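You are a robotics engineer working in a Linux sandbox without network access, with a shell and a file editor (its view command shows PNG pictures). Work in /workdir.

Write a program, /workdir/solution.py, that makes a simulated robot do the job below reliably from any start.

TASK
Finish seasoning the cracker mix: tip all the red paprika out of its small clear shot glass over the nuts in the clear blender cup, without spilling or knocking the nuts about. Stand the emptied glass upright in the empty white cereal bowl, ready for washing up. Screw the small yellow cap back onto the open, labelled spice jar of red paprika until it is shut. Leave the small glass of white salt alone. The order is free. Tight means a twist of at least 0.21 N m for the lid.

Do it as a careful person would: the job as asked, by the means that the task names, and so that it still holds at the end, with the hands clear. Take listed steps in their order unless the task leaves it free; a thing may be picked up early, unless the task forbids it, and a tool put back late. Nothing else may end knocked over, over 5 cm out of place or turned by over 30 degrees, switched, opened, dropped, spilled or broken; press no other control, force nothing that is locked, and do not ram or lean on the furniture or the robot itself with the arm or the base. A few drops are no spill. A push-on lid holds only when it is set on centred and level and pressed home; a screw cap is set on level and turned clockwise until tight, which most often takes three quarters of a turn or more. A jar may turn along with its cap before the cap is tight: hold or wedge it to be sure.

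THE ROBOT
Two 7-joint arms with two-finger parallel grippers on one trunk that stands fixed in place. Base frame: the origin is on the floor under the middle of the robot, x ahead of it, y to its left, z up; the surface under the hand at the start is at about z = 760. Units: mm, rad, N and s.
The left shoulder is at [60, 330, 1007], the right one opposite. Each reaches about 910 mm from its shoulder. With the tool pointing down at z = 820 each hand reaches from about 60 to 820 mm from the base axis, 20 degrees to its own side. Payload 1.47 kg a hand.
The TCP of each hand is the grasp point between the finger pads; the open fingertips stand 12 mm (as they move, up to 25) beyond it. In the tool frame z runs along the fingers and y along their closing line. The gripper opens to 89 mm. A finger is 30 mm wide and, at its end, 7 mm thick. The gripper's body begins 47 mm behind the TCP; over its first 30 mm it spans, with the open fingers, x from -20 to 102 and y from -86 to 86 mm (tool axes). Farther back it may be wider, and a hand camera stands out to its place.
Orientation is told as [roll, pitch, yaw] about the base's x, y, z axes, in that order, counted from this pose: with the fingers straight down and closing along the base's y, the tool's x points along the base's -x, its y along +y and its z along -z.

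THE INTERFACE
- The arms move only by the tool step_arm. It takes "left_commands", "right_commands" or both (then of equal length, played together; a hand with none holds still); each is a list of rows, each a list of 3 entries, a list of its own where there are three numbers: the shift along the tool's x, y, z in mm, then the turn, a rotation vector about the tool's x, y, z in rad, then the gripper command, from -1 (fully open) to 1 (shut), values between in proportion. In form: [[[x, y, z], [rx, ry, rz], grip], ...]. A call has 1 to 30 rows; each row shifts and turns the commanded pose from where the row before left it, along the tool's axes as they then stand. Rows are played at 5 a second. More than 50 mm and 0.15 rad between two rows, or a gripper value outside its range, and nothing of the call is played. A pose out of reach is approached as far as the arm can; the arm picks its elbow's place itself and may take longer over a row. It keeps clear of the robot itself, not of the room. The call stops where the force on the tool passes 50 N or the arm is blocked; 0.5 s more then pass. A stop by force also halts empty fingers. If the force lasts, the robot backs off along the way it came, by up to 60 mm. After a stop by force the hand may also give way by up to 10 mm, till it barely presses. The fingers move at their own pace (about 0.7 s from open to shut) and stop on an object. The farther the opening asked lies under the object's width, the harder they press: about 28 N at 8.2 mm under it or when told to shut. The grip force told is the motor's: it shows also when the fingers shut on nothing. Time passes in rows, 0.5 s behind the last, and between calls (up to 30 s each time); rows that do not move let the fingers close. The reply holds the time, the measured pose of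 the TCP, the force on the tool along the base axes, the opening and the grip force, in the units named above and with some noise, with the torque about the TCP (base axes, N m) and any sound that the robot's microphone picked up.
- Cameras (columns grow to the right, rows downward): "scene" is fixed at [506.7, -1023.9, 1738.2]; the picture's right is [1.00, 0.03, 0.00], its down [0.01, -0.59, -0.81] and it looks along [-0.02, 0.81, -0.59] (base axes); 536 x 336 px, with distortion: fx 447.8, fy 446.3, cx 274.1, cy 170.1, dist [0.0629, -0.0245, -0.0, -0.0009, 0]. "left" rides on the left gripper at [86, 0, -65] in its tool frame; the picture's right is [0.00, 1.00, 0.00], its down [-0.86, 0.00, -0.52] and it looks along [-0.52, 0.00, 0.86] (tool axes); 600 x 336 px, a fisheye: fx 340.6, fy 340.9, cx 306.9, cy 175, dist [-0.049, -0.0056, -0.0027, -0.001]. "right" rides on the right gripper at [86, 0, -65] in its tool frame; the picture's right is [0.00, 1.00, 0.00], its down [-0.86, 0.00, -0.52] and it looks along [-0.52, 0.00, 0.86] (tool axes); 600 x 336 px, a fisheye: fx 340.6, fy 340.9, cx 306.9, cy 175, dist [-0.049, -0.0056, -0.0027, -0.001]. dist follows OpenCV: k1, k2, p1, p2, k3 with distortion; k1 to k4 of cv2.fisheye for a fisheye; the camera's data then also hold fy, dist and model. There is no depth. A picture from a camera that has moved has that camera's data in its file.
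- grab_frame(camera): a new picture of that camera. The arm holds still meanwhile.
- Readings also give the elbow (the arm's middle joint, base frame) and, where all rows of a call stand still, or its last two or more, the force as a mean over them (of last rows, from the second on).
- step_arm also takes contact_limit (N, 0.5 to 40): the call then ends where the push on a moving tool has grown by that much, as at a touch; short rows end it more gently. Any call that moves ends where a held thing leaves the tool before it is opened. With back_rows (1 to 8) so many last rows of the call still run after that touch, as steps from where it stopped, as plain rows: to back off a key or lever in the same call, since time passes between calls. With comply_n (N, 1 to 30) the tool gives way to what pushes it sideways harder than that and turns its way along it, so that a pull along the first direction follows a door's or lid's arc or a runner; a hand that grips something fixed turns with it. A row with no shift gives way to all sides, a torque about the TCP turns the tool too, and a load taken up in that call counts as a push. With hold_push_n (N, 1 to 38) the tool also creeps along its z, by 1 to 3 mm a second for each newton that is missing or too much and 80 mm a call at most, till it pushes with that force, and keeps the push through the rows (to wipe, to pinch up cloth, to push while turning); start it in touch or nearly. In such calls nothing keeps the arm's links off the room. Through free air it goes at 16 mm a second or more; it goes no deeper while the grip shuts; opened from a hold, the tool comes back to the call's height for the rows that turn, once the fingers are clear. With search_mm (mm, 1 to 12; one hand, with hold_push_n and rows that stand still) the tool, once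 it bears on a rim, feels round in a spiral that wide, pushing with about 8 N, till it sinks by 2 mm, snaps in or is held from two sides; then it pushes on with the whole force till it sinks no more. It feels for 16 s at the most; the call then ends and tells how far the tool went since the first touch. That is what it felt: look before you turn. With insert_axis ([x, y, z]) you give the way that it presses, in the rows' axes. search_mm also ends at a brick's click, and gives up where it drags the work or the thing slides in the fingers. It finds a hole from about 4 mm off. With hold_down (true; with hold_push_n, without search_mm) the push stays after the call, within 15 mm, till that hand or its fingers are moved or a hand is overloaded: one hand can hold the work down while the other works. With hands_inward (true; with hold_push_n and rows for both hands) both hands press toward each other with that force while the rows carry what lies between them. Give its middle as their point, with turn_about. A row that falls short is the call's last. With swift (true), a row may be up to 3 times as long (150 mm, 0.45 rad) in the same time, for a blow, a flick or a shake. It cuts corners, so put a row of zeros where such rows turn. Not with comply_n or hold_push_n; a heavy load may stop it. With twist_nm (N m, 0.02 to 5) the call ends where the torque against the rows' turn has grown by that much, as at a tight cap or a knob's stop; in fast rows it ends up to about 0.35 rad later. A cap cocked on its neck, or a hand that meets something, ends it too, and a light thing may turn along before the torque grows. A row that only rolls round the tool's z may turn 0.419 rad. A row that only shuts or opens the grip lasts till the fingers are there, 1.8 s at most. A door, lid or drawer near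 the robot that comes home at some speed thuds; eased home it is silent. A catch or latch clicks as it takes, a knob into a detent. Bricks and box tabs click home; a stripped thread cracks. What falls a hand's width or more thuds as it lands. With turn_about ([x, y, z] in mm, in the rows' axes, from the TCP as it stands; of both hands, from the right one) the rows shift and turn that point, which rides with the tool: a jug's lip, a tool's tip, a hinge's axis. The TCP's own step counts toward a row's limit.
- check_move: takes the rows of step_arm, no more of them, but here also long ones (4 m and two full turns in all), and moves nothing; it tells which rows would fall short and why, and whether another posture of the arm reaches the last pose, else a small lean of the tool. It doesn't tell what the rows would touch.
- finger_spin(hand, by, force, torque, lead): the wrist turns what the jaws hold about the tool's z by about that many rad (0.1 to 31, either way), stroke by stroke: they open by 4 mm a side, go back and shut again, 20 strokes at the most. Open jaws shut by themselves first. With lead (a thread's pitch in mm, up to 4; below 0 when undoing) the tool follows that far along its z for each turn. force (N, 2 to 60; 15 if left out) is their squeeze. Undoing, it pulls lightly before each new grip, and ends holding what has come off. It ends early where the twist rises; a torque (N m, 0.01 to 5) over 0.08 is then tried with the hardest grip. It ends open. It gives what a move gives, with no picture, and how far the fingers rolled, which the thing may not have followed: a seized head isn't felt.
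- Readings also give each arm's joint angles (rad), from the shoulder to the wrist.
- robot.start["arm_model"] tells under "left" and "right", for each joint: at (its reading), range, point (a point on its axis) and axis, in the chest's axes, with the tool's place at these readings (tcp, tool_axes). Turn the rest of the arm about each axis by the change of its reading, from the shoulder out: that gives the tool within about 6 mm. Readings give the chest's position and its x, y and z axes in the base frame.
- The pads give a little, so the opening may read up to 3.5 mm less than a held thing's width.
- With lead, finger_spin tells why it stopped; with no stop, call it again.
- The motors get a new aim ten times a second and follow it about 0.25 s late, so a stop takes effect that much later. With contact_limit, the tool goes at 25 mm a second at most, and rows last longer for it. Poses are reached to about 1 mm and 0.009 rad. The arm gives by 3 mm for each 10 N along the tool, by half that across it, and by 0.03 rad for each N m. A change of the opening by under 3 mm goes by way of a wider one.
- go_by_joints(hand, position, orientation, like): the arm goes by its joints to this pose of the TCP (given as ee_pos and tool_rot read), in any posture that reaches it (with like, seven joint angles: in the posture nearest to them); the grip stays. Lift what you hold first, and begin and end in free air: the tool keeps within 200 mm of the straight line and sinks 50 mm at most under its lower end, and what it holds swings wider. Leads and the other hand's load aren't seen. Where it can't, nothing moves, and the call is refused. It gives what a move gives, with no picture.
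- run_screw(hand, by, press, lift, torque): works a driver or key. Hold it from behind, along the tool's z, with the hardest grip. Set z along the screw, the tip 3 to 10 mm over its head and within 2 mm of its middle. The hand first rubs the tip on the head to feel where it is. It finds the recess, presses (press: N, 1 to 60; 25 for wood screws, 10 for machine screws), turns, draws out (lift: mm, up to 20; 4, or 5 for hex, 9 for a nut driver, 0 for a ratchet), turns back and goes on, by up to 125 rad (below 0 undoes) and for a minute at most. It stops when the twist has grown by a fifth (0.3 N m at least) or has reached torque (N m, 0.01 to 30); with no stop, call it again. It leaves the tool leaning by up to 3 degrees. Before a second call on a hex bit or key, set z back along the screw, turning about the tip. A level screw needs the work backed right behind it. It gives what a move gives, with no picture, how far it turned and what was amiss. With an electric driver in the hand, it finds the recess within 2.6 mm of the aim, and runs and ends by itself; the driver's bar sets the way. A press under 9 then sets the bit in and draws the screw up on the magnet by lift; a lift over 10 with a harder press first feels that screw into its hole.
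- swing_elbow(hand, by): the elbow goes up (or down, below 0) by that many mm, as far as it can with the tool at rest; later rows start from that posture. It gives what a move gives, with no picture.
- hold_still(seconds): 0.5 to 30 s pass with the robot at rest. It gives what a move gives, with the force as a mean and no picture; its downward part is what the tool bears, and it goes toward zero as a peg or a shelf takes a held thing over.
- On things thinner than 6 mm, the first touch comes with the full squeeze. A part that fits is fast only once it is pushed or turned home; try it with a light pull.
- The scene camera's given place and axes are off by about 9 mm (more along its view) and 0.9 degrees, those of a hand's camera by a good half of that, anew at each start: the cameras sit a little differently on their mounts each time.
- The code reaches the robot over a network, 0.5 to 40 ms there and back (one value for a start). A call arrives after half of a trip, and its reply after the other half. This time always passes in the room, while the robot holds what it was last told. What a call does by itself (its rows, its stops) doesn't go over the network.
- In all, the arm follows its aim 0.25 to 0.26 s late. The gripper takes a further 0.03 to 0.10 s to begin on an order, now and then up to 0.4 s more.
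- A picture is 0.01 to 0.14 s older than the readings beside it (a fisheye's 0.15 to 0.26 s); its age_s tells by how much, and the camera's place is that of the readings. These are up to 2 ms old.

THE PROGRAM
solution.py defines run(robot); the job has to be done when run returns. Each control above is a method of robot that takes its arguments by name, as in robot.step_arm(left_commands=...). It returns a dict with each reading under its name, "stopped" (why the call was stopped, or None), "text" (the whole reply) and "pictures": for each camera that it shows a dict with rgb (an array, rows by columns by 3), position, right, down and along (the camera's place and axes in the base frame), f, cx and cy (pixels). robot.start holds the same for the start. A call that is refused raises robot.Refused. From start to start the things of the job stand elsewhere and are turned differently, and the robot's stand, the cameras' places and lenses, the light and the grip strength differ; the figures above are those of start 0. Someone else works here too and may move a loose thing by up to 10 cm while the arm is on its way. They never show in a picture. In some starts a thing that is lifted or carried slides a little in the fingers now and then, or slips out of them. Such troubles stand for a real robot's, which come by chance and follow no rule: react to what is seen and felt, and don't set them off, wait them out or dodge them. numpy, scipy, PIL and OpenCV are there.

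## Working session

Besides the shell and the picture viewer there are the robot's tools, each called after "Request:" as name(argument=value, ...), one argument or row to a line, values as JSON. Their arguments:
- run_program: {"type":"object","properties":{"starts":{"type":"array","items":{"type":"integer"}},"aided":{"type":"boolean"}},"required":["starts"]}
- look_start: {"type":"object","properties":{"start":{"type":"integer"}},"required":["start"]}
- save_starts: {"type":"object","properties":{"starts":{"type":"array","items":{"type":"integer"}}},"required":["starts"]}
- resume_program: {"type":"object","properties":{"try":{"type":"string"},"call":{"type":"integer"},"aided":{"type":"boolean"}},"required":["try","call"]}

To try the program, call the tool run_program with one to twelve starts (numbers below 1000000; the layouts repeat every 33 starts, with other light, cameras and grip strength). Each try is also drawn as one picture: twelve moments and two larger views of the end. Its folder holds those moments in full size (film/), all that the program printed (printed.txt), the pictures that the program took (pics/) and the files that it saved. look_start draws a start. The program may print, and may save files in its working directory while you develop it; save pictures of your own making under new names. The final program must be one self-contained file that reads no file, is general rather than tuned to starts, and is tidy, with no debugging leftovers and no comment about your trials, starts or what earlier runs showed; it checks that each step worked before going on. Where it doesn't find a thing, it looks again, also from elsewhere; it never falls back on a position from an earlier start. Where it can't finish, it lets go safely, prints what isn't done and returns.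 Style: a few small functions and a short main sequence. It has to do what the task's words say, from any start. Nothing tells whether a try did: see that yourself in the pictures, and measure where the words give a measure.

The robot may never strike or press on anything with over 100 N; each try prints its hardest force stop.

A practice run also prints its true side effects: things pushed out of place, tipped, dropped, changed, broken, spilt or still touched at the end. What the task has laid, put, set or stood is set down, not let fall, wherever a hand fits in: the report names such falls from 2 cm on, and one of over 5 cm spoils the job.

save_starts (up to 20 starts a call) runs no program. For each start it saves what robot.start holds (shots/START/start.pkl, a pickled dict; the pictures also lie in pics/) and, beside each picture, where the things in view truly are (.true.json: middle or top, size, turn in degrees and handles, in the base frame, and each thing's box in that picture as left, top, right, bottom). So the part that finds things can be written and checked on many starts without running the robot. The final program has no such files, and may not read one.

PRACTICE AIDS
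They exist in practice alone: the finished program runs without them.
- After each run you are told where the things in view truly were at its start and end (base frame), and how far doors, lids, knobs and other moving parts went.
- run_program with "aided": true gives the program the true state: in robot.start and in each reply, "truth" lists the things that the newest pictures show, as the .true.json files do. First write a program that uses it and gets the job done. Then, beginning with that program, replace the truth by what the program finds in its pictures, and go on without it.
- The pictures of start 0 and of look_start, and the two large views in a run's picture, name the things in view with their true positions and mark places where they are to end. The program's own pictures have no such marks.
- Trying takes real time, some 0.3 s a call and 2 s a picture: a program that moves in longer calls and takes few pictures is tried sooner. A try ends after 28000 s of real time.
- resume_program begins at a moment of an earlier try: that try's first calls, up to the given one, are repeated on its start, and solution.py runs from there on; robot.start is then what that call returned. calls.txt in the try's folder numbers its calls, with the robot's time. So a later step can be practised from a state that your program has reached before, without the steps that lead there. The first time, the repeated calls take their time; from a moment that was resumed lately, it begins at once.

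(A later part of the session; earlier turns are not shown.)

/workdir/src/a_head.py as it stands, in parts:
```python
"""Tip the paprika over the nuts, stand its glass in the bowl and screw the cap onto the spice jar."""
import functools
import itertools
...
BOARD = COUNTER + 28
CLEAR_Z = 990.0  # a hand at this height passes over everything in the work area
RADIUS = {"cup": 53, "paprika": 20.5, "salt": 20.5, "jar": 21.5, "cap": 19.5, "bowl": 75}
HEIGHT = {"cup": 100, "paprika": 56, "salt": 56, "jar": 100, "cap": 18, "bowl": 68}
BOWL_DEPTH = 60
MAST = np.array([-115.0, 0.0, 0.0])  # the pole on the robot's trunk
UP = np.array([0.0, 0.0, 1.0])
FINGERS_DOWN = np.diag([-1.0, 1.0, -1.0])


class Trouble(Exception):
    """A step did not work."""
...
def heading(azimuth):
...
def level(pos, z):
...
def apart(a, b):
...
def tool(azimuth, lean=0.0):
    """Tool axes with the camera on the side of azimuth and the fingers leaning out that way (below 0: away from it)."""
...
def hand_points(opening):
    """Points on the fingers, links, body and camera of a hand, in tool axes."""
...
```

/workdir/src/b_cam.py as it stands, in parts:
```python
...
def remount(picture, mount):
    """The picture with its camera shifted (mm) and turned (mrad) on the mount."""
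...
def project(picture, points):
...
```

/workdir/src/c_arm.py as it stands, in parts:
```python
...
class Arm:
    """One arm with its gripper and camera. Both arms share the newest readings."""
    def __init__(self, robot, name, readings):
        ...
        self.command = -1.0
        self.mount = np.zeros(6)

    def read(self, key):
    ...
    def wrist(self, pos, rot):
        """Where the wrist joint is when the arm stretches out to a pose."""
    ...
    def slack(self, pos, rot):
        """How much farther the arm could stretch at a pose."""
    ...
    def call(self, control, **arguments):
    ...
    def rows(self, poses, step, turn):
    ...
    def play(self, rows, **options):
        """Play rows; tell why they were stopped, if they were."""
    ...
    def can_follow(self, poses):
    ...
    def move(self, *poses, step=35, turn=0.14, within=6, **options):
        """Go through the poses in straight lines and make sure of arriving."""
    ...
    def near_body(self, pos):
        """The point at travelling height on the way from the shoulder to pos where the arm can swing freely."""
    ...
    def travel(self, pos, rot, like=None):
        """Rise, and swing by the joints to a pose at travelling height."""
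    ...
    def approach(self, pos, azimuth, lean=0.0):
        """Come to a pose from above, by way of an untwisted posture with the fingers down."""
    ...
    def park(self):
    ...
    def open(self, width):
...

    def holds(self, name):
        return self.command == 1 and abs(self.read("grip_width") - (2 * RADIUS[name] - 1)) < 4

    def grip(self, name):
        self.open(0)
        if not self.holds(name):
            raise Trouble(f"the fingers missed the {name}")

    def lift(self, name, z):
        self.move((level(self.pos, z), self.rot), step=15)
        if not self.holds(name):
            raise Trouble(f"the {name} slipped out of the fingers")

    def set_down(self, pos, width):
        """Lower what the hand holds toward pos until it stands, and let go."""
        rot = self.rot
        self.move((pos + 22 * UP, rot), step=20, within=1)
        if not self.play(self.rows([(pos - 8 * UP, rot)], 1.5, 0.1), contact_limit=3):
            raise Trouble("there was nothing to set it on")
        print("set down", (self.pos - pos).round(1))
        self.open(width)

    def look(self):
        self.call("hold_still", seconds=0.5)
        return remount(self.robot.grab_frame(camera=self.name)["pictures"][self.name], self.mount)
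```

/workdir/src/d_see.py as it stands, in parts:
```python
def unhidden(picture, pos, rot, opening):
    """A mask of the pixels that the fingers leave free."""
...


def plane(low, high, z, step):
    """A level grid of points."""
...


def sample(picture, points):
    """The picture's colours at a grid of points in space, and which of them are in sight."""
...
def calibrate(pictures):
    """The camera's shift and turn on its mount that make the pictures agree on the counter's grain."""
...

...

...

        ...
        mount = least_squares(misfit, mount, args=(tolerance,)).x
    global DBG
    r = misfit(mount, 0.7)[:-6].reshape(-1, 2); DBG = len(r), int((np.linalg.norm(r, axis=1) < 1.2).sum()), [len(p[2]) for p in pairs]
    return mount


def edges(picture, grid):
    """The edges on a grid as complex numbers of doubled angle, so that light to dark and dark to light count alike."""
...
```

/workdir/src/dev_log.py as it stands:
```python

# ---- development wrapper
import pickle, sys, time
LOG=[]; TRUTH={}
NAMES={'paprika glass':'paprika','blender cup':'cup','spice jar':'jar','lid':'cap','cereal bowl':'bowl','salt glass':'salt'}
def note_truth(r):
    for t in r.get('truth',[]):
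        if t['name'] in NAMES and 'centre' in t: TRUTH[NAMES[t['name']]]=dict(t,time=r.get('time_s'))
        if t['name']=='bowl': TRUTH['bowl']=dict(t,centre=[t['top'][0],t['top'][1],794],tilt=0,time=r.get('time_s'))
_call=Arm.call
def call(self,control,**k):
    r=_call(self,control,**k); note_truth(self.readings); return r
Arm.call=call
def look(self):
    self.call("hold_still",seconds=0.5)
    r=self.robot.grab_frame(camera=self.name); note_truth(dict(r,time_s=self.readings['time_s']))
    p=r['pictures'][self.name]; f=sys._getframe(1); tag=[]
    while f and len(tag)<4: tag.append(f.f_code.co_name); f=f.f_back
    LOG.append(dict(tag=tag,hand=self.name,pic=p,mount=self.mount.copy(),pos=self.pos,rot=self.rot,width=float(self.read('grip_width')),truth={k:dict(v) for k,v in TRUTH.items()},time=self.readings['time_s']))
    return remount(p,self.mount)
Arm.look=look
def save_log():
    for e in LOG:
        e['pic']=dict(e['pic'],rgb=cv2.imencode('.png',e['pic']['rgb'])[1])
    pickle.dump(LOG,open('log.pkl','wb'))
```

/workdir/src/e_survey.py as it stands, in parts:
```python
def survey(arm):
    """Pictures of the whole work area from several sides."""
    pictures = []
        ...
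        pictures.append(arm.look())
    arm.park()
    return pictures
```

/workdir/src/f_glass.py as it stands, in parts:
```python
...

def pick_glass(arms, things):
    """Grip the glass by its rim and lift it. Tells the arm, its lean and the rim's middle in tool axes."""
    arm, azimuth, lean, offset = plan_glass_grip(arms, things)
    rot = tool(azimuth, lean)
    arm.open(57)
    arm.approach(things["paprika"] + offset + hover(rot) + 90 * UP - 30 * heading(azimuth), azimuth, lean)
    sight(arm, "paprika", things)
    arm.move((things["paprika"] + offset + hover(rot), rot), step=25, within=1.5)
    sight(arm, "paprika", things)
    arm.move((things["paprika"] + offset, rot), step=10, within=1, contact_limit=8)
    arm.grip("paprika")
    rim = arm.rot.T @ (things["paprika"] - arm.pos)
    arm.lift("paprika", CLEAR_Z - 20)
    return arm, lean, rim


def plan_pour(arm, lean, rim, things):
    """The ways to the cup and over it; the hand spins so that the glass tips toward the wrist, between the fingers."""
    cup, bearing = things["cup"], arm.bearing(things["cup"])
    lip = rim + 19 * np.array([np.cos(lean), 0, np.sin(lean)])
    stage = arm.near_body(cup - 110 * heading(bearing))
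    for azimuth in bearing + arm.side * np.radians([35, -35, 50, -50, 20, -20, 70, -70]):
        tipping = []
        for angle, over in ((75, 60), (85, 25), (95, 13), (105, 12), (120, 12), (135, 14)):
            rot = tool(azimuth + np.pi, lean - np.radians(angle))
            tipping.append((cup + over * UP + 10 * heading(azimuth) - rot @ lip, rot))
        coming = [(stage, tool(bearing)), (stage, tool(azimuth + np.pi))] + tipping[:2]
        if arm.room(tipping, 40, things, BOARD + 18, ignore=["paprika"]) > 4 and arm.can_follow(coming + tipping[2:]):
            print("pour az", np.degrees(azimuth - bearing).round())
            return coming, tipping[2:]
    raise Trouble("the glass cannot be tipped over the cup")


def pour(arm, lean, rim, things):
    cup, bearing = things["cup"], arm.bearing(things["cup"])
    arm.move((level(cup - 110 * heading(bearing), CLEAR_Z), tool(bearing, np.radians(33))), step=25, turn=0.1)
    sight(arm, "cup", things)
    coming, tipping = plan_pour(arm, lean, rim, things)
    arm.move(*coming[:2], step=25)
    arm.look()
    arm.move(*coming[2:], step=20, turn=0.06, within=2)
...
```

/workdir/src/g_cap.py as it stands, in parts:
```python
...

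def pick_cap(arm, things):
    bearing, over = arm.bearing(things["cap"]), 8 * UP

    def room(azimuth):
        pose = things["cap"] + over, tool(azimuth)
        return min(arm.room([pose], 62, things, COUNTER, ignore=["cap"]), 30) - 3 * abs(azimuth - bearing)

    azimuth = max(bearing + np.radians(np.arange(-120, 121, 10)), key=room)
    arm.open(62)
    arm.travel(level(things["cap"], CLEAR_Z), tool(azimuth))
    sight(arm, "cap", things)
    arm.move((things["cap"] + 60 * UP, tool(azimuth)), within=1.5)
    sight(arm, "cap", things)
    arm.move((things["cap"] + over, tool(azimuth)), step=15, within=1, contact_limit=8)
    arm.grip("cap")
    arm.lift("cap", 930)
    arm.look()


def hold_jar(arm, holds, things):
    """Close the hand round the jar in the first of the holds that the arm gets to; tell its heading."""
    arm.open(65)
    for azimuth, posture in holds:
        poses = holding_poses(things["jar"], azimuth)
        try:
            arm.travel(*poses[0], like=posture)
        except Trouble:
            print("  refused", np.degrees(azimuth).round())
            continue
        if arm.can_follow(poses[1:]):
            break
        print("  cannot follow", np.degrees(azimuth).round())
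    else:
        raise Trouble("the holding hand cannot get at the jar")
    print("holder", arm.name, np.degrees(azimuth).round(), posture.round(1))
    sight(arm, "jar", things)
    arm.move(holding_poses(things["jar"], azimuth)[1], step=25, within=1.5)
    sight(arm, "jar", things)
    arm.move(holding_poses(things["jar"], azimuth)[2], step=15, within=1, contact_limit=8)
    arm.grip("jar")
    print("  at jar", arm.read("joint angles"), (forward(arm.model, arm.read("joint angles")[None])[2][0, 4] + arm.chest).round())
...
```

View /workdir/view/a.png

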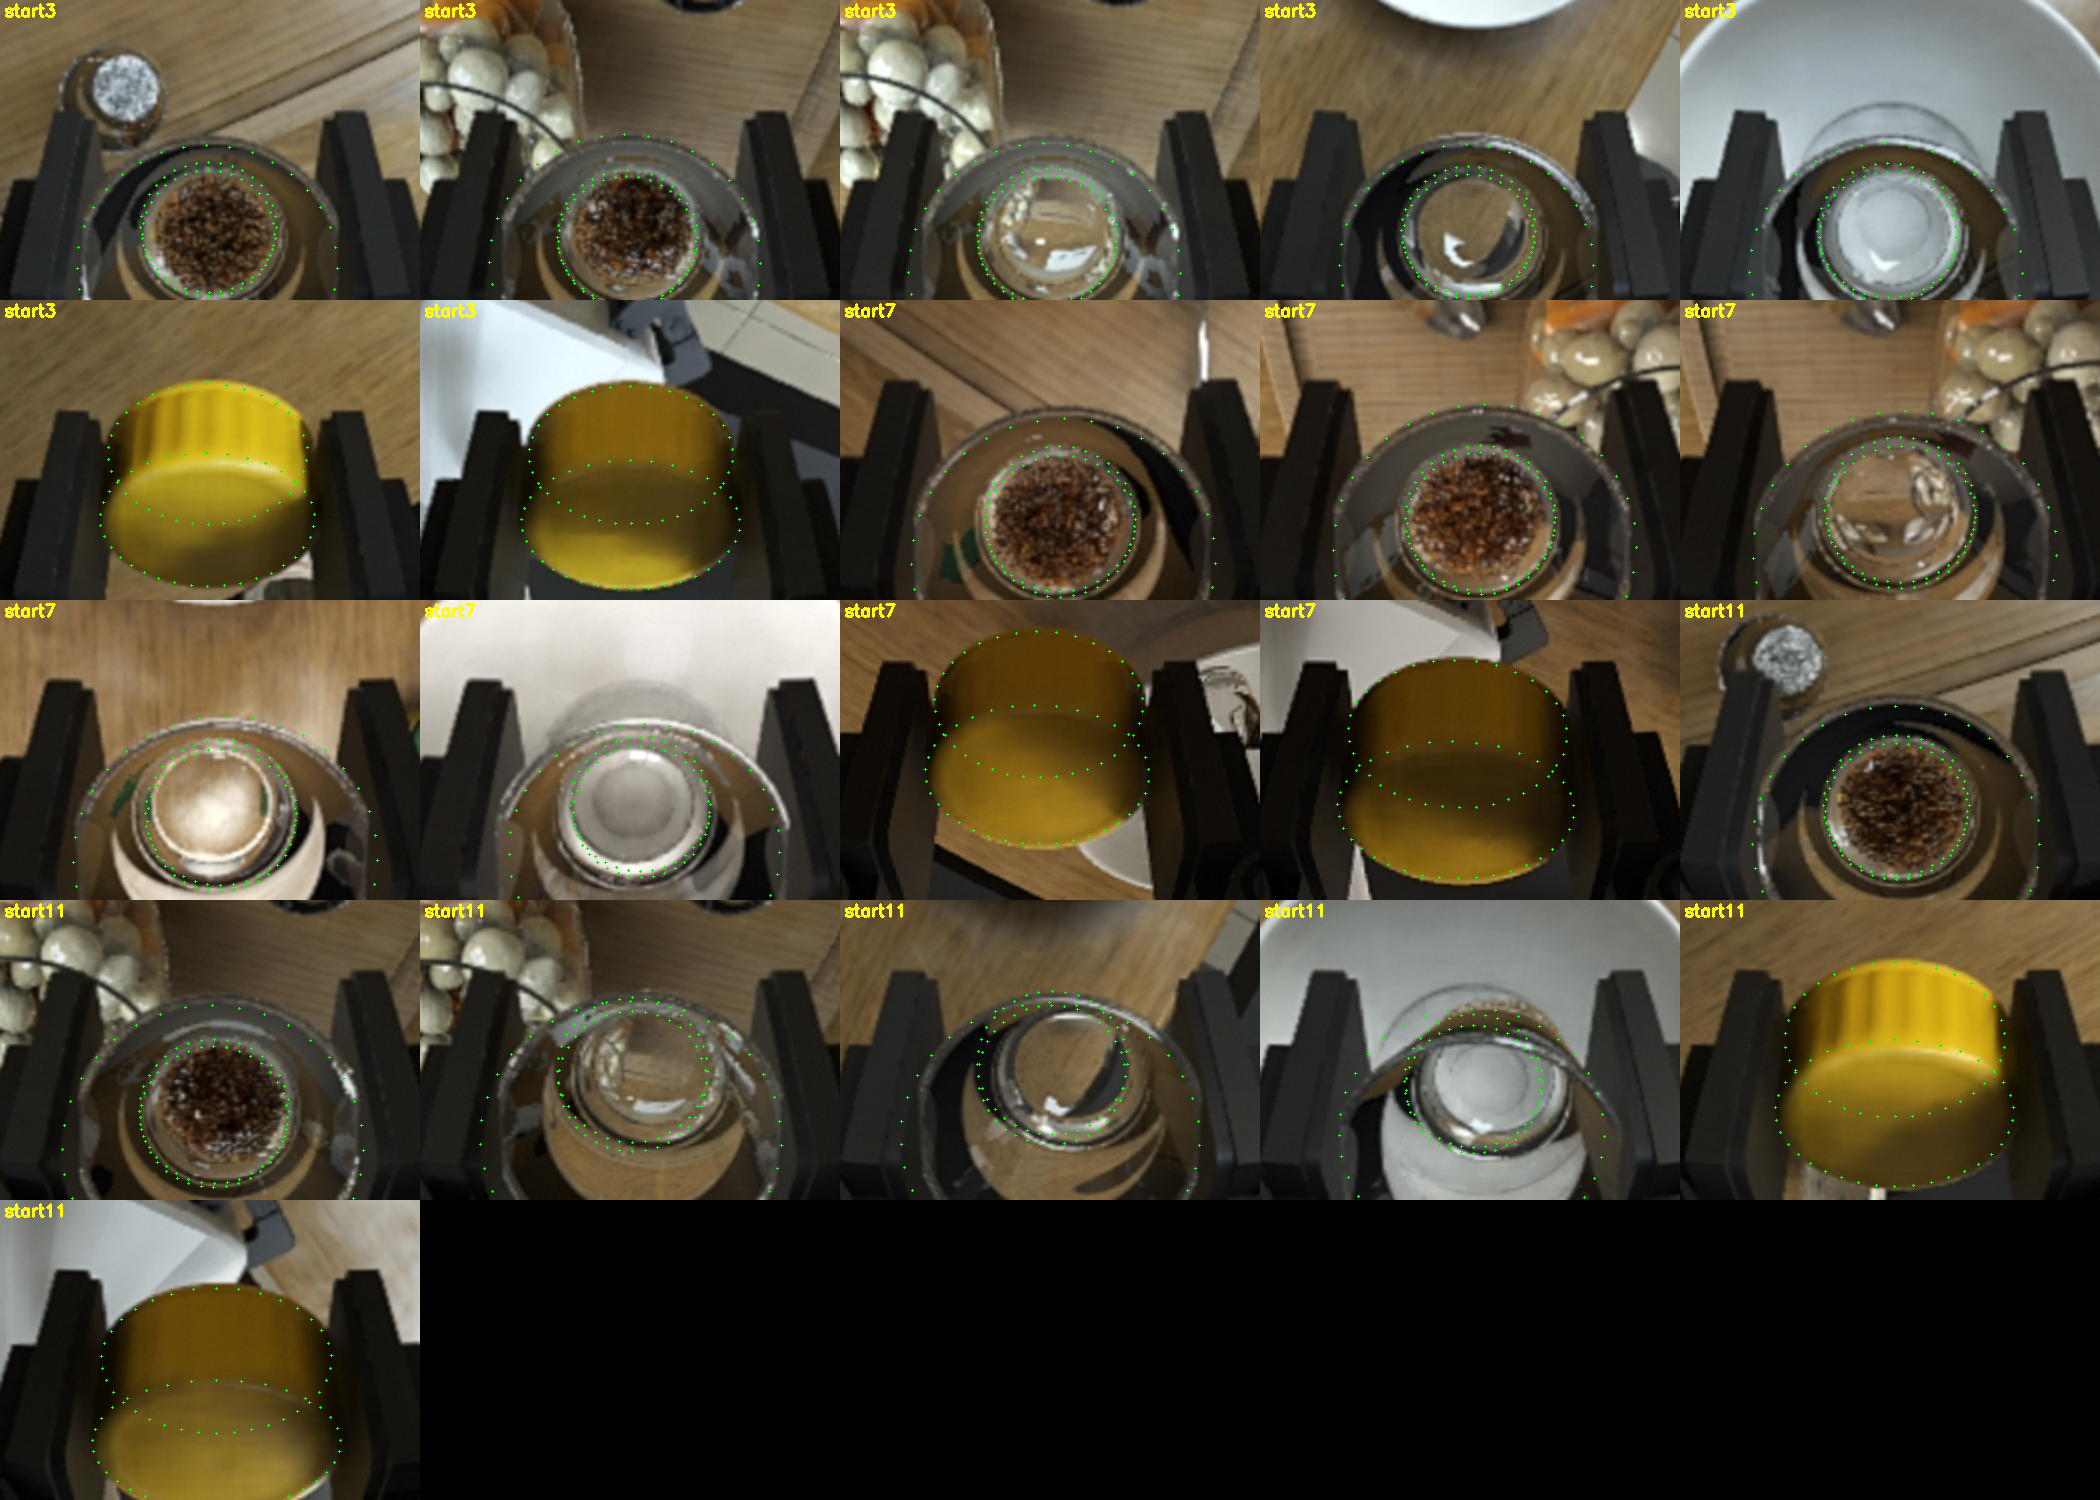

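```bash
cd /workdir && cp -r src src_old && python3 - <<'EOF'
import re
a=open('src/a_head.py').read()
a=a.replace('''BOWL_DEPTH = 60
''','''BOWL_DEPTH = 60
GLASS_RINGS = [(20.2, 0), (15, -42)]
RINGS = {"cup": [(47, 1)], "paprika": GLASS_RINGS, "salt": GLASS_RINGS, "cap": [(18.5, -1)], "bowl": [(73.7, -1)],
         "jar": [(15.5, -1), (18, -6), (20.5, -27), (20.5, -42)]}  # radius and height over the top of the circles that show
HELD_RINGS = {"paprika": [(20.2, 0), (14.2, -42), (15.7, -53)], "cap": [(18.4, -0.5), (19, -17.5)]}
''')
open('src/a_head.py','w').write(a)

d=open('src/d_see.py').read()
d=d[:d.index('def unhidden')]+'''def unhidden(picture, pos, rot, opening, loaded):
    """A mask of the pixels that the fingers, and what they hold, leave free."""
    mask = np.full(picture["rgb"].shape[:2], 255, np.uint8)
    points = hand_points(round(opening))
    points = points[points[:, 2] > -46]
    for part in [np.r_[points, [[25, 0, 25]]]] if loaded else [points[points[:, 1] > 0], points[points[:, 1] < 0]]:
        cv2.fillConvexPoly(mask, cv2.convexHull(project(picture, pos + part @ rot.T).astype(np.int32)), 0)
    return cv2.erode(mask, np.ones((5, 5), np.uint8), borderValue=0)


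'''+d[d.index('def plane'):d.index('def edges')]
d=re.sub(r'    global DBG\n.*\n','',d)
d+='''def edges(colours, blur):
    """Edges as complex numbers of doubled angle, so that light to dark and dark to light count alike."""
    shades = cv2.GaussianBlur(np.log(colours.astype(np.float32) + 25), (0, 0), blur)
    slope = cv2.Sobel(shades, -1, 0, 1, scale=1 / 8) + 1j * cv2.Sobel(shades, -1, 1, 0, scale=1 / 8)
    return (slope ** 2).mean(-1) / ((np.abs(slope) ** 2).mean(-1) + 0.035 ** 2)


def offsets(grid, reach):
    """The steps of the grid up to reach, as complex numbers."""
    step = grid[1, 0, 0] - grid[0, 0, 0]
    span = step * np.arange(-int(reach / step), int(reach / step) + 1)
    return span[:, None] + 1j * span + 1e-9


def ring_map(pictures, grid, radius):
    """How well the pictures together show a level circle round each point of the grid."""
    offset = offsets(grid, radius + 4)
    band = np.exp(-0.5 * ((np.abs(offset) - radius) / 1.2) ** 2)
    found, views = 0, 0
    for picture in pictures:
        colours, seen = sample(picture, grid)
        found, views = found + seen * edges(colours, 0.8), views + seen
    along = fftconvolve(found, band * (offset.conj() / np.abs(offset)) ** 2, "same").real
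    return along / (fftconvolve(views, band, "same") + 0.3 * len(pictures) ** 0.5 * band.sum())


def tint_map(pictures, grid, radius):
    """The shares of red, green and blue round each point of the grid, and the brightness."""
    disc = 1.0 * (np.abs(offsets(grid, radius)) < radius)
    total, views = 0, 0
    for picture in pictures:
        colours, seen = sample(picture, grid)
        total, views = total + seen[..., None] * colours, views + seen
    mean = (cv2.filter2D(total, -1, disc) + 1) / (cv2.filter2D(views.astype(np.float32), -1, disc)[..., None] + 1)
    return *np.moveaxis(mean / mean.sum(-1, keepdims=True), -1, 0), mean.mean(-1)


def likeness(pictures, name, grid):
    """How much it looks as if the top of the thing were at each point of the grid."""
    score = np.mean([ring_map(pictures, grid + height * UP, radius) for radius, height in RINGS[name]], 0)
    if name == "cap":
        red, green, blue, _ = tint_map(pictures, grid, 14)
        return score * np.clip((green - blue - 0.1) / 0.1, 0, 1)
    if name in ("cup", "bowl"):
        return score * np.clip(tint_map(pictures, grid - 15 * UP, 25)[3] / 70, 0, 1)
    if name in ("paprika", "salt"):
        red, green, blue, _ = tint_map(pictures, grid - 40 * UP, 8)
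        white = np.clip((0.16 - red + blue) / 0.06, 0, 1)
        return score * (white if name == "salt" else 1 - white)
    return score


def find_all(pictures):
    """The places of the things in the work area; the clearest ones are taken first."""
    options, things = [], {}
    for name in RINGS:
        for support in (COUNTER,) if name in ("jar", "bowl") else (COUNTER, BOARD):
            grid = plane((140, -620), (1000, 500), support + HEIGHT[name], 1.5)
            options.append((name, grid, likeness(pictures, name, grid)))
    while options:
        name, grid, score = max(options, key=lambda option: option[2].max())
        if score.max() < 0.15:
            break
        things[name] = grid.reshape(-1, 3)[score.argmax()]
        SCORES[name] = round(float(score.max()), 2)
        distance = np.linalg.norm((grid - things[name])[..., :2], axis=-1)
        options = [(other, grid, score * (distance > RADIUS[name] + RADIUS[other] - 8)) for other, grid, score in options if other != name]
    return things
SCORES = {}


def locate(pictures, name, near, reach):
    """The best place for a thing within reach of near, and its likeness there."""
    margin = reach + RADIUS[name] + 6
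    grid = plane(near - margin, near + margin, near[2], 0.5 if margin < 60 else 1.0)
    score = likeness(pictures, name, grid) * (np.linalg.norm(grid - near, axis=-1) < reach)
    return grid.reshape(-1, 3)[score.argmax()], score.max()


def glass_axes(lean):
    """For a thing that is upright when the tool has this lean: its up and its outward direction in tool axes."""
    return np.array([[np.sin(lean), 0 * lean, -np.cos(lean)], [np.cos(lean), 0 * lean, np.sin(lean)]])


def fit_held(picture, pos, rot, name, top, lean):
    """Where a held thing has slid to between the fingers: its top in tool axes, and the lean that stands it upright."""
    field = edges(picture["rgb"], 1.2).astype(np.complex64)[..., None].view(np.float32)
    turns = np.linspace(0, 2 * np.pi, 60, endpoint=False)[:, None]
    start = best = np.array([top[0], top[2], lean])
    for span in ([12, 14, 0.4], [2, 3, 0.06]):
        poses = best + span * np.array(list(itertools.product(np.linspace(-1, 1, 25), repeat=3)))
        up, out = glass_axes(poses[:, 2]).transpose(0, 2, 1)[:, :, None]
        score = -0.004 * np.linalg.norm((poses - start) * [1, 1, 40], axis=1)
        for radius, height in HELD_RINGS[name]:
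            ring = (np.insert(poses[:, None, :2], 1, 0, 2) + height * up
                    + radius * (np.cos(turns) * out + np.sin(turns) * [0, 1, 0]))
            pixels = project(picture, pos + ring @ rot.T).astype(np.float32)
            across = (np.roll(pixels, 1, 1) - np.roll(pixels, -1, 1)) @ [1, 1j]
            found = cv2.remap(field, pixels, None, cv2.INTER_LINEAR) @ [1, 1j]
            score += (found * (across / np.abs(across)) ** 2).real.mean(1) / len(HELD_RINGS[name])
        best = poses[score.argmax()]
    return np.array([best[0], 0, best[1]]), best[2]


def red_share(picture, pos, rot, top, lean):
    """The share of the held glass's floor that is covered with red grains."""
    up, out = glass_axes(lean)
    across = plane((-9, -9), (9.1, 9.1), 0, 0.25)
    floor = top - 42 * up + across[..., :1] * out + across[..., 1:2] * [0, 1, 0]
    red, green, blue = np.moveaxis(sample(picture, pos + floor @ rot.T)[0], -1, 0)
    return np.mean(red - green > 0.24 * (red + green + blue))


'''
open('src/d_see.py','w').write(d)

c=open('src/c_arm.py').read()
c=c.replace('''        self.mount = np.zeros(6)
''','''        self.mount = None
        self.load = self.source = self.top = self.lean = None
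''')
c=c[:c.index('    def holds(self')]+'''    def holds(self, name):
        return self.command == 1 and abs(self.read("grip_width") - (2 * RADIUS[name] - 1)) < 4

    def grip(self, name):
        self.open(0)
        if not self.holds(name):
            raise Trouble(f"the fingers missed the {name}")

    def take(self, name, place, lean, z):
        """Grip a thing and lift it."""
        self.grip(name)
        self.load, self.source, self.top, self.lean = name, (self.pos, self.rot), self.rot.T @ (place - self.pos), lean
        self.move((level(self.pos, z), self.rot), step=15)
        self.check_load()

    def check_load(self):
        """Make sure that the hand still has its load and see how that sits in the fingers; give the picture."""
        picture = self.look()
        if not self.holds(self.load):
            raise Trouble(f"the {self.load} slipped out of the fingers")
        self.top, self.lean = fit_held(picture, self.pos, self.rot, self.load, self.top, self.lean)
        return picture

    def touch_down(self, z, limit):
        if not self.play(self.rows([(level(self.pos, z), self.rot)], 1.5, 0.1), contact_limit=limit) or not self.holds(self.load):
            raise Trouble(f"the {self.load} did not come to rest in the hand")

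    def set_down(self, pos, rot):
        """Lower the load toward a pose until it stands, and let go."""
        self.move((pos + 22 * UP, rot), step=20, within=1)
        self.touch_down(pos[2] - 15, 3)
        note("set down", (self.pos - pos).round(1))
        self.open(57)
        self.load = None

    def look(self):
        self.call("hold_still", seconds=0.5)
        picture = self.robot.grab_frame(camera=self.name)["pictures"][self.name]
        picture = picture if self.mount is None else remount(picture, self.mount)
        return dict(picture, free=unhidden(picture, self.pos, self.rot, self.read("grip_width"), self.command == 1))


'''
open('src/c_arm.py','w').write(c)

open('src/e_survey.py','w').write('''def survey(arms, attempt):
    """Look at the whole work area with both hands, from other places at each attempt, and find the things."""
    views = ((480, 115, 1080, -np.pi, 0), (420, -20, 1100, -np.pi / 2, 0), (330, 120, 1100, -0.7, 0.4), (360, 290, 1080, 0.3, 0.35),
             (720, 65, 1040, -0.2, 0.7), (610, 195, 1040, np.pi / 2, 0))
    shift, pictures = min(attempt, 1) * 35 * heading(2.4 * attempt), []
    arms[1].park()
    for arm in arms:
        taken = []
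        for x, y, z, azimuth, lean in views:
            arm.travel(shift + [x, 55 + arm.side * y, z], tool(arm.side * azimuth, lean))
            taken.append(arm.look())
        arm.park()
        if arm.mount is None:
            arm.mount = calibrate(taken)
            taken = [remount(picture, arm.mount) for picture in taken]
        pictures += taken
    return find_all(pictures)


def sight(arm, name, things, reach=12):
    """Bring the place of a thing up to date with a new picture."""
    place, score = locate([arm.look()], name, things[name], reach)
    if score < 0.15:
        raise Trouble(f"the {name} is not where it was")
    things[name] = place


''')

f=open('src/f_glass.py').read()
f=f[:f.index('def pick_glass')]+'''def pick_glass(arms, things):
    """Grip the glass by its rim and lift it; tell the arm."""
    arm, azimuth, lean, offset = plan_glass_grip(arms, things)
    rot = tool(azimuth, lean)
    arm.open(57)
    arm.approach(things["paprika"] + offset + hover(rot) + 90 * UP - 30 * heading(azimuth), azimuth, lean)
    sight(arm, "paprika", things)
    arm.move((things["paprika"] + offset + hover(rot), rot), step=25, within=1.5)
    sight(arm, "paprika", things, reach=6)
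    arm.move((things["paprika"] + offset, rot), step=10, within=1, contact_limit=8)
    arm.take("paprika", things["paprika"], lean, CLEAR_Z - 20)
    return arm


def plan_pour(arm, things):
    """The ways to the cup and over it; the hand spins so that the glass tips toward the wrist, between the fingers."""
    cup, bearing = things["cup"], arm.bearing(things["cup"])
    lip = arm.top + 19 * glass_axes(arm.lean)[1]
    stage = arm.near_body(cup - 110 * heading(bearing))
    for last, azimuth in itertools.product((135, 125), bearing + arm.side * np.radians([35, -35, 50, -50, 20, -20, 70, -70])):
        tipping = []
        for angle, over, out in ((75, 60, -30), (85, 28, -10), (95, 15, 5), (105, 14, 10), (120, 14, 10), (last, 16, 10)):
            rot = tool(azimuth + np.pi, arm.lean - np.radians(angle))
            tipping.append((cup + over * UP + out * heading(azimuth) - rot @ lip, rot))
        coming = [(stage, tool(bearing)), (stage, tool(azimuth + np.pi))] + tipping[:2]
        if arm.room(tipping, 40, things, BOARD + 18, ignore=["paprika"]) > 4 and arm.can_follow(coming + tipping[2:]):
            note("pour az", last, np.degrees(azimuth - bearing).round())
            return coming, tipping[2:]
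    raise Trouble("the glass cannot be tipped over the cup")


def pour(arm, things):
    """Tip the glass over the middle of the cup until it is empty."""
    for _ in range(3):
        bearing = arm.bearing(things["cup"])
        arm.move((level(things["cup"] - 110 * heading(bearing), CLEAR_Z), tool(bearing, np.radians(33))), step=25, turn=0.1)
        sight(arm, "cup", things, reach=120)
        arm.check_load()
        coming, tipping = plan_pour(arm, things)
        arm.move(*coming[:2], step=25)
        arm.move(*coming[2:], step=20, turn=0.06, within=2)
        arm.move(*tipping, step=6, turn=0.025)
        arm.call("hold_still", seconds=1.5)
        arm.move(*tipping[-2::-1], *coming[::-1], step=25, turn=0.1)
        picture = arm.check_load()
        note("red", red_share(picture, arm.pos, arm.rot, arm.top, arm.lean))
        if red_share(picture, arm.pos, arm.rot, arm.top, arm.lean) < 0.05:
            return
    raise Trouble("paprika is left in the glass")


def standing_pose(arm, bowl, azimuth):
    """The pose that puts the held glass's foot in the middle of the bowl, as upright as the bowl's rim lets it be."""
    rot = tool(azimuth, min(arm.lean, np.radians(56)))
    foot = arm.top - HEIGHT["paprika"] * glass_axes(arm.lean)[0]
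    return bowl - BOWL_DEPTH * UP - rot @ foot, rot


def plan_standing(arm, things):
    """The heading for setting the glass into the bowl, and a pose that looks into the bowl."""
    options = []
    for azimuth in np.radians(np.arange(-120, 121, 15)):
        pos, rot = standing_pose(arm, things["bowl"], azimuth)
        view = level(pos - 110 * heading(azimuth), CLEAR_Z), tool(azimuth, np.radians(33))
        folded = min(apart(arm.wrist(*pose), arm.shoulder) for pose in (view, (pos, rot))) - 200
        room = min(arm.room([(pos, rot)], 57, things, BOARD, ignore=["bowl", "paprika"]), arm.slack(pos, rot), folded, 40)
        options.append((room - 5 * abs(azimuth - arm.bearing(pos)), azimuth, [view, (pos + 90 * UP, rot), (pos, rot)]))
    for _, azimuth, way in sorted(options, key=lambda option: -option[0])[:6]:
        if arm.can_follow(way):
            return azimuth, way[0]
    raise Trouble("the hand cannot get into the bowl")


def stand_in_bowl(arm, things):
    arm.move(plan_standing(arm, things)[1])
    sight(arm, "bowl", things, reach=120)
    azimuth, view = plan_standing(arm, things)
    pos, rot = standing_pose(arm, things["bowl"], azimuth)
    arm.move((pos + 90 * UP, rot), step=25)
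    sight(arm, "bowl", things)
    arm.check_load()
    arm.set_down(*standing_pose(arm, things["bowl"], azimuth))
    arm.move((arm.pos + 60 * UP, arm.rot), (view[0] + 40 * heading(azimuth), view[1]), step=20)
    things["paprika"], score = locate([arm.look()], "salt", things["bowl"] + (HEIGHT["paprika"] - BOWL_DEPTH) * UP, 25)
    note("standing", things["paprika"], score)
    arm.park()
    if score < 0.15:
        raise Trouble("the glass does not stand upright in the bowl")


'''
open('src/f_glass.py','w').write(f)

g=open('src/g_cap.py').read()
g=g[:g.index('def pick_cap')]+'''def pick_cap(arm, things):
    bearing, over = arm.bearing(things["cap"]), 8 * UP

    def room(azimuth):
        pose = things["cap"] + over, tool(azimuth)
        return min(arm.room([pose], 62, things, COUNTER, ignore=["cap"]), 30) - 3 * abs(azimuth - bearing)

    rot = tool(max(bearing + np.radians(np.arange(-120, 121, 10)), key=room))
    arm.open(62)
    arm.travel(level(things["cap"], CLEAR_Z), rot)
    sight(arm, "cap", things)
    arm.move((things["cap"] + 60 * UP, rot), within=1.5)
    sight(arm, "cap", things, reach=6)
    arm.move((things["cap"] + over, rot), step=15, within=1, contact_limit=8)
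    arm.take("cap", things["cap"], 0.0, 930)


def hold_jar(arm, holds, things):
    """Close the hand round the jar in the first of the holds that the arm gets to; tell its heading."""
    arm.open(65)
    for azimuth, posture in holds:
        poses = holding_poses(things["jar"], azimuth)
        with contextlib.suppress(Trouble):
            arm.travel(*poses[0], like=posture)
            if arm.can_follow(poses[1:]):
                break
        note("  no hold at", np.degrees(azimuth).round())
    else:
        raise Trouble("the holding hand cannot get at the jar")
    note("holder", arm.name, np.degrees(azimuth).round(), posture.round(1))
    sight(arm, "jar", things)
    arm.move(holding_poses(things["jar"], azimuth)[1], step=25, within=1.5)
    sight(arm, "jar", things, reach=4)
    arm.move(holding_poses(things["jar"], azimuth)[2], step=15, within=1, contact_limit=8)
    arm.grip("jar")
    sight(arm, "jar", things, reach=3)
    return azimuth


def cap_height(arm, jar):
    """How far the held cap's top is over the jar's mouth."""
    return (arm.pos + arm.rot @ arm.top - jar)[2]


def seat_cap(arm, jar, azimuth):
    """Set the cap level onto the neck; if it lands on the rim, feel round until it drops over."""
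    arm.move((level(jar, CLEAR_Z), tool(azimuth)), (jar + 60 * UP, tool(azimuth)), step=25)
    arm.check_load()
    rot = tool(azimuth, arm.lean if abs(arm.lean) > 0.09 else 0)
    arm.move((jar + 27 * UP - rot @ arm.top, rot), step=15, within=0.7)
    arm.touch_down(arm.pos[2] - 30, 4)
    note("touch", arm.pos - jar, cap_height(arm, jar))
    if cap_height(arm, jar) > 11:
        arm.play([[[0, 0, 0], [0, 0, 0], 1]] * 5, hold_push_n=8, search_mm=4)
        note("search", arm.pos - jar, cap_height(arm, jar), arm.readings["text"][-600:])
    if cap_height(arm, jar) > 11:
        raise Trouble("the cap does not go over the neck")


def regrip(arm, jar, azimuth):
    arm.open(50)
    arm.move((jar + 12 * UP, tool(azimuth)), within=1.5)
    arm.grip("cap")


def turn_cap(arm, jar, start, end, angle, **options):
    """Turn the cap in strokes from one heading to another until it stops or has gone by angle; tell how far it went."""
    count, turned = int(abs(start - end) / 0.1) + 1, 0
    while turned < angle:
        regrip(arm, jar, start)
        stopped = arm.play([[[0, 0, 0], [0, 0, (start - end) / count], 1]] * count, **options)
        turned += Rotation.from_matrix(tool(start).T @ arm.rot).magnitude()
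        if stopped:
            break
    return turned


def twist(capper, holder):
    """The clockwise torque on the cap, as the mean of what the two hands feel."""
    capper.call("hold_still", seconds=0.5)
    return (capper.read("torque")[2] - holder.read("torque")[2]) / 2


def tighten(capper, holder):
    """Turn on in small steps until the twist is well over what counts as tight; tell the twist."""
    rest, felt = np.mean([twist(capper, holder) for _ in range(3)]), [0]
    while len(felt) < 14 and np.mean(felt[-2:]) < TIGHT + 0.09:
        capper.play([[[0, 0, 0], [0, 0, 0.04], 1]])
        felt.append(twist(capper, holder) - rest)
    note("tighten", round(rest, 2), np.round(felt, 2), capper.read("torque"), holder.read("torque"))
    return np.mean(felt[-2:])


def screw_cap(capper, holder, azimuth, jar):
    first, last = stroke(capper, jar, azimuth)
    seat_cap(capper, jar, first)
    turned = turn_cap(capper, jar, first, last, 12, hold_push_n=5, twist_nm=0.18)
    regrip(capper, jar, first)
    capper.top = np.array([0, 0, 8.0])
    capper.check_load()
    note("turned", np.degrees(turned).round(), cap_height(capper, jar), capper.lean)
    if turned < 2 or cap_height(capper, jar) > 9 or tighten(capper, holder) < TIGHT + 0.03:
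        turn_cap(capper, jar, last, first, turned + 1)
        raise Trouble("the cap did not take the thread")
    capper.open(60)
    capper.load = None


def close_jar(arms, things):
    options = plan_jar_hold(arms, things)
    if not options:
        raise Trouble("the hands cannot get at the jar together")
    holder, capper = options[0][:2]
    pick_cap(capper, things)
    waiting = np.array([470, np.clip(things["jar"][1] + 250 * capper.side, -300, 520), CLEAR_Z])
    capper.move((waiting, tool(capper.bearing(waiting))), step=25)
    azimuth = hold_jar(holder, [option[2:] for option in options if option[0] is holder], things)
    screw_cap(capper, holder, azimuth, things["jar"])
    capper.park()
    holder.open(65)
    holder.move(*holding_poses(things["jar"], azimuth)[1::-1], step=20)
    holder.look()
    holder.park()


'''
open('src/g_cap.py','w').write(g)
a=open('src/a_head.py').read().replace('import functools','import contextlib\nimport functools').replace('MAST =','TIGHT = 0.21  # N m\nMAST =',1)
open('src/a_head.py','w').write(a)

open('src/h_main.py','w').write('''# ---------------------------------------------------------------- the job

def let_go(arms):
    """Put back what the hands carry, open them and draw them out of the way, the upper hand first."""
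    for arm in sorted(arms, key=lambda arm: -arm.pos[2]):
        with contextlib.suppress(Trouble):
            if arm.load and arm.holds(arm.load):
                pos, rot = arm.source
                over = level(arm.pos, max(arm.pos[2], CLEAR_Z - 20))
                arm.move((over, arm.rot), (over, rot), (level(pos, CLEAR_Z - 20), rot), step=25, within=15)
                arm.set_down(pos, rot)
            elif arm.command == 1:
                arm.open(60)
            arm.load = None
            arm.park()


def season(arms, things, to_do):
    arm = pick_glass(arms, things)
    if POUR in to_do:
        pour(arm, things)
        to_do.remove(POUR)
    stand_in_bowl(arm, things)
    to_do.remove(STAND)


def shut(arms, things, to_do):
    close_jar(arms, things)
    to_do.remove(SHUT)


POUR, STAND, SHUT = "tip the paprika over the nuts", "stand the glass in the bowl", "screw the cap tight"


def run(robot):
    readings = dict(robot.start)
    arms = [Arm(robot, name, readings) for name in ("left", "right")]
    to_do, things, surveys = [POUR, STAND, SHUT], None, itertools.count()
    for job, needed in ((season, {"paprika", "salt", "cup", "bowl"}), (shut, {"cap", "jar"})):
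        for _ in range(4):
            try:
                things = things or survey(arms, next(surveys))
                if missing := needed - things.keys():
                    raise Trouble(f"not found: {', '.join(sorted(missing))}")
                job(arms, things, to_do)
                break
            except Trouble as trouble:
                print(f"Trouble: {trouble}")
                let_go(arms)
                things = None
    print(f"Not done: {', '.join(to_do)}" if to_do else "Done")
''')

open('src/dev_log.py','w').write('''

# ---- development wrapper
import pickle, sys, time, traceback
np.set_printoptions(suppress=True,linewidth=200,precision=2)
LOG=[]; TRUTH={}; NOW=[0]; GUIDE=False
NAMES={'paprika glass':'paprika','blender cup':'cup','spice jar':'jar','lid':'cap','cereal bowl':'bowl','salt glass':'salt'}
def note(*a): print(f'[{NOW[0]:.0f}]',*a)
def note_truth(r):
    NOW[0]=r.get('time_s') or NOW[0]
    for t in r.get('truth',[]):
        if t['name'] in NAMES and 'centre' in t: TRUTH[NAMES[t['name']]]=dict(t,time=NOW[0])
        if t['name']=='bowl': TRUTH['bowl']=dict(t,centre=[t['top'][0],t['top'][1],794],tilt=0,time=NOW[0])
def true_top(n): return np.array(TRUTH[n]['centre'],float)+HEIGHT[n]/2*UP if n in TRUTH else np.full(3,np.nan)
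def stack(f,n=5):
    tag=[]
    while f and len(tag)<n:
        if not f.f_code.co_name.startswith('dev_'): tag.append(f.f_code.co_name)
        f=f.f_back
    return tag
_call=Arm.call
def dev_call(self,control,**k):
    r=_call(self,control,**k); note_truth(self.readings); self.readings.pop('truth',None); return r
Arm.call=dev_call
_look=Arm.look
def dev_look(self):
    got=[]; robot=self.robot
    class Tap:
        Refused=robot.Refused
        def __getattr__(s,n): return getattr(robot,n)
        def grab_frame(s,**k): got.append(robot.grab_frame(**k)); return got[0]
    self.robot=Tap()
    try: p=_look(self)
    finally: self.robot=robot
    note_truth(got[0]); raw=got[0]['pictures'][self.name]
    LOG.append(dict(tag=stack(sys._getframe(1)),hand=self.name,pic=dict(raw,rgb=cv2.imencode('.png',raw['rgb'])[1]),mount=self.mount,pos=self.pos,rot=self.rot,width=float(self.read('grip_width')),loaded=self.command==1,load=self.load,top=self.top,lean=self.lean,truth={k:dict(v) for k,v in TRUTH.items()},time=NOW[0]))
    return p
Arm.look=dev_look
_locate=locate
def dev_locate(pictures,name,near,reach):
    place,score=_locate(pictures,name,near,reach); tag=stack(sys._getframe(1))
    LOG[-1].update(name=name,near=near,reach=reach,place=place,score=score)
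    n='paprika' if name=='salt' else name
    note(f'#{len(LOG)-1} locate',name,tag[1],f'score {score:.2f} shift {apart(place,near):.1f} err',(place-true_top(n))[:2])
    if GUIDE and (apart(place,true_top(n))>3 or score<0.15) and apart(near,true_top(n))<reach+2: note('   GUIDED'); return level(true_top(n),near[2]),1
    return place,score
locate=dev_locate
_find_all=find_all
def dev_find_all(pictures):
    th=_find_all(pictures)
    note('found',{n:(SCORES[n],(p-true_top(n)).round(1).tolist() if TRUTH else p.tolist()) for n,p in th.items()})
    for n in TRUTH if GUIDE else []:
        if n not in th or np.linalg.norm(th[n]-true_top(n))>6: note('   GUIDED',n); th[n]=true_top(n)
    return th
find_all=dev_find_all
_fit=fit_held
def dev_fit(picture,pos,rot,name,top,lean):
    t,l=_fit(picture,pos,rot,name,top,lean); o=''
    if name in TRUTH: o=f"true {rot.T@(np.array(TRUTH[name]['centre'])-pos)} tilt {TRUTH[name]['tilt']} tool {np.degrees(np.arccos(min(1,-rot[2,2]))):.0f}"
    note(f'#{len(LOG)-1} held',name,'centre',t-HEIGHT[name]/2*glass_axes(l)[0],f'lean {np.degrees(l):.0f}',o); return t,l
fit_held=dev_fit
_let_go=let_go
def dev_let_go(arms):
    e=sys.exc_info()[1]; rd=arms[0].readings
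    note('at',[f.name+':'+str(f.lineno) for f in traceback.extract_tb(e.__traceback__) if not f.name.startswith('dev_')][1:],[l[:250] for l in rd['text'].split('\\n') if not l.startswith(('left_','right_','chest','time_s','truth'))][:6])
    note([(a.pos,a.read('grip_width'),a.read('joint angles')) for a in arms],{k:(v['centre'],v['tilt']) for k,v in TRUTH.items()})
    _let_go(arms); note('let go',[(a.pos,a.load) for a in arms])
let_go=dev_let_go
_run=run
def run(robot):
    note_truth(robot.start)
    try: _run(robot)
    finally: pickle.dump(LOG,open('log.pkl','wb'))
''')
EOF
cat > tools/mk.sh <<'EOF'
#!/bin/bash
cd /workdir; cat src/a_head.py src/b_cam.py src/d_see.py src/c_arm.py src/e_survey.py src/f_glass.py src/g_cap.py src/h_main.py src/dev_log.py "$@" > solution.py
EOF
echo 'GUIDE=True' > exp/guide.py; tools/mk.sh exp/guide.py
cat > tools/vis.py <<'EOF'
import sys,pickle,time; sys.path[:0]=['/workdir/tools']
for f in ('a_head','b_cam','d_see'): exec(open(f'/workdir/src/{f}.py').read())
from lg import load
from mont import mont
np.set_printoptions(suppress=True,linewidth=220,precision=2)
def getlog(run):
    import os
    L=load(run); fn=f'/workdir/runs/{run}/mount.pkl'
    M=pickle.load(open(fn,'rb')) if os.path.exists(fn) else {e['hand']:e['mount'] for e in L if e['mount'] is not None}
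    for e in L:
        e['raw']=e['pic']; e['pic']=remount(e['pic'],M.get(e['hand'],np.zeros(6)))
        e['pic']['free']=unhidden(e['pic'],e['pos'],e['rot'],e['width'],e.get('loaded',e['width']<45))
    return L
def top(e,n): return np.array(e['truth'][n]['centre'],float)+HEIGHT[n]/2*UP
EOF
cat > tools/v8.py <<'EOF'
exec(open('/workdir/tools/vis.py').read())
NM={'pick_glass':'paprika','pour':'cup','stand_in_bowl':'bowl','pick_cap':'cap','hold_jar':'jar'}
for run in sys.argv[1:]:
    L=getlog(run); S=[e for e in L if e['tag'][0]=='survey'][:12]; t=time.time()
    th=find_all([e['pic'] for e in S]); print(run,{n:(SCORES[n],(p-top(S[-1],n)).round(1).tolist()) for n,p in th.items()},round(time.time()-t,1))
    for i,e in enumerate(L):
        n=NM.get(e['tag'][1]) if e['tag'][0]=='sight' else 'jar' if e['tag'][0]=='hold_jar' else None
        if n:
            c=top(e,n); p,s=locate([e['pic']],n,c,120 if n in('cup','bowl') else 12)
            far=[locate([e['pic']],n,c+50*heading(a),12)[1] for a in range(6)]
            print('  ',i,n,round(s,2),(p-c)[:2],'else',round(max(far),2))
        if e['tag'][0]=='stand_in_bowl': print('   stand',locate([e['pic']],'salt',top(e,'bowl')-4*UP,25),top(e,'paprika'))
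        if e['tag'][0]=='pour' or e['tag'][:2]==['sight','pour']:
            tp,l=fit_held(e['pic'],e['pos'],e['rot'],'paprika',np.array([6,0,-2.8]),np.radians(45)); print('   held',tp,np.degrees(l).round(),red_share(e['pic'],e['pos'],e['rot'],tp,l).round(3))
EOF
python3 tools/v8.py 014_start3 014_start7 014_start11 014_start8
```

```text
014_start3 {'cap': (0.71, [-1.5, -0.5, 0.0]), 'salt': (0.44, [-0.5, -0.5, 0.0]), 'bowl': (0.44, [0.0, 1.0, 0.0]), 'paprika': (0.42, [0.0, 0.5, 0.0]), 'cup': (0.41, [3.0, -3.5, 0.0]), 'jar': (0.33, [-2.5, 0.5, 0.0])} 14.8
   10 paprika 0.31 [-1.5  0.5] else 0.1
   11 paprika 0.36 [-1.5  1. ] else 0.11
   12 cup 0.54 [ 1. -3.] else 0.17
   held [ 2.    0.   -1.88] 44.0 0.05
   held [ 9.    0.   -3.97] 49.0 0.072
   held [ 8.33  0.   -6.47] 46.0 0.0
   15 bowl 0.62 [-1.  2.] else 0.08
   16 bowl 0.09 [-19. -48.] else 0.06
   stand (array([ 375., -361.,  824.]), np.float64(0.5618338436056989)) [ 376. -361.  824.]
   18 cap 0.56 [ 0.  -0.5] else 0.02
   19 cap 0.57 [-0.5 -0.5] else 0.02
   21 jar 0.32 [-0.5 -1. ] else 0.11
   22 jar 0.26 [-2.  -0.5] else 0.11
   23 jar 0.16 [-1.5 -1. ] else 0.12
014_start7 {'cap': (0.7, [-1.0, -0.5, 0.0]), 'bowl': (0.7, [0.5, 1.0, 0.0]), 'salt': (0.45, [-1.5, -0.5, 0.0]), 'paprika': (0.45, [0.5, -1.0, 0.0]), 'jar': (0.44, [1.0, 0.0, 0.0]), 'cup': (0.39, [3.5, -2.0, 0.0])} 11.7
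   10 paprika 0.31 [-1. -1.] else 0.09
   11 paprika 0.36 [-0.5 -1. ] else 0.08
   12 cup 0.56 [ 2. -4.] else 0.14
   held [ 4.83  0.   -4.72] 45.0 0.165
   held [ 7.17  0.   -3.55] 46.0 0.205
   held [ 6.67  0.   -4.47] 43.0 0.0
   15 bowl 0.62 [0. 1.] else 0.08
   16 bowl 0.14 [-69. -20.] else 0.09
   stand (array([ 390. , -163.5,  824. ]), np.float64(0.5226592088904602)) [ 391. -164.  824.]
   18 cap 0.54 [0. 0.] else 0.01
   19 cap 0.56 [0. 0.] else 0.02
   21 jar 0.3 [ 0.  -0.5] else 0.05
   22 jar 0.28 [-1.  -0.5] else 0.11
   23 jar 0.14 [ 1. -1.] else 0.1
014_start11 {'cap': (0.72, [-1.0, -1.5, 0.0]), 'bowl': (0.6, [-1.0, 1.0, 0.0]), 'salt': (0.51, [0.0, 0.0, 0.0]), 'cup': (0.43, [3.5, -4.5, 0.0]), 'paprika': (0.41, [0.0, -0.5, 0.0]), 'jar': (0.24, [-1.5, 0.5, 0.0])} 11.6
   10 paprika 0.33 [-1.5  0. ] else 0.04
   11 paprika 0.39 [-1.5  0. ] else 0.07
   12 cup 0.51 [ 0. -3.] else 0.18
   held [ 4.17  0.   -5.38] 44.0 0.219
   held [ 8.33  0.   -7.97] 45.0 0.161
   held [ 9.    0.   -7.22] 36.0 0.0
   15 bowl 0.62 [-1.  2.] else 0.11
   16 bowl 0.08 [-10. -47.] else 0.06
   stand (array([ 314. , -271.5,  824. ]), np.float64(0.5338633672978432)) [ 315. -272.  824.]
   18 cap 0.57 [-0.5 -0.5] else 0.02
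   19 cap 0.55 [-1.  -0.5] else 0.03
   21 jar 0.34 [-0.5 -1.5] else 0.08
   22 jar 0.28 [-1.5 -3. ] else 0.1
   23 jar 0.16 [-1. -2.] else 0.02
014_start8 {'cap': (0.71, [1.0, -0.5, 0.0]), 'bowl': (0.6, [0.0, 1.5, 0.0]), 'salt': (0.42, [0.5, -0.5, 0.0]), 'cup': (0.39, [4.0, -3.5, 0.0]), 'paprika': (0.32, [1.0, 0.0, 0.0]), 'jar': (0.21, [1.0, -0.5, 0.0])} 11.2
   10 paprika 0.33 [0. 0.] else 0.07
   11 paprika 0.39 [-0.5 -0.5] else 0.06
   12 cup 0.57 [ 3. -4.] else 0.14
   held [-1.67  0.    8.95] 57.0 0.192
```

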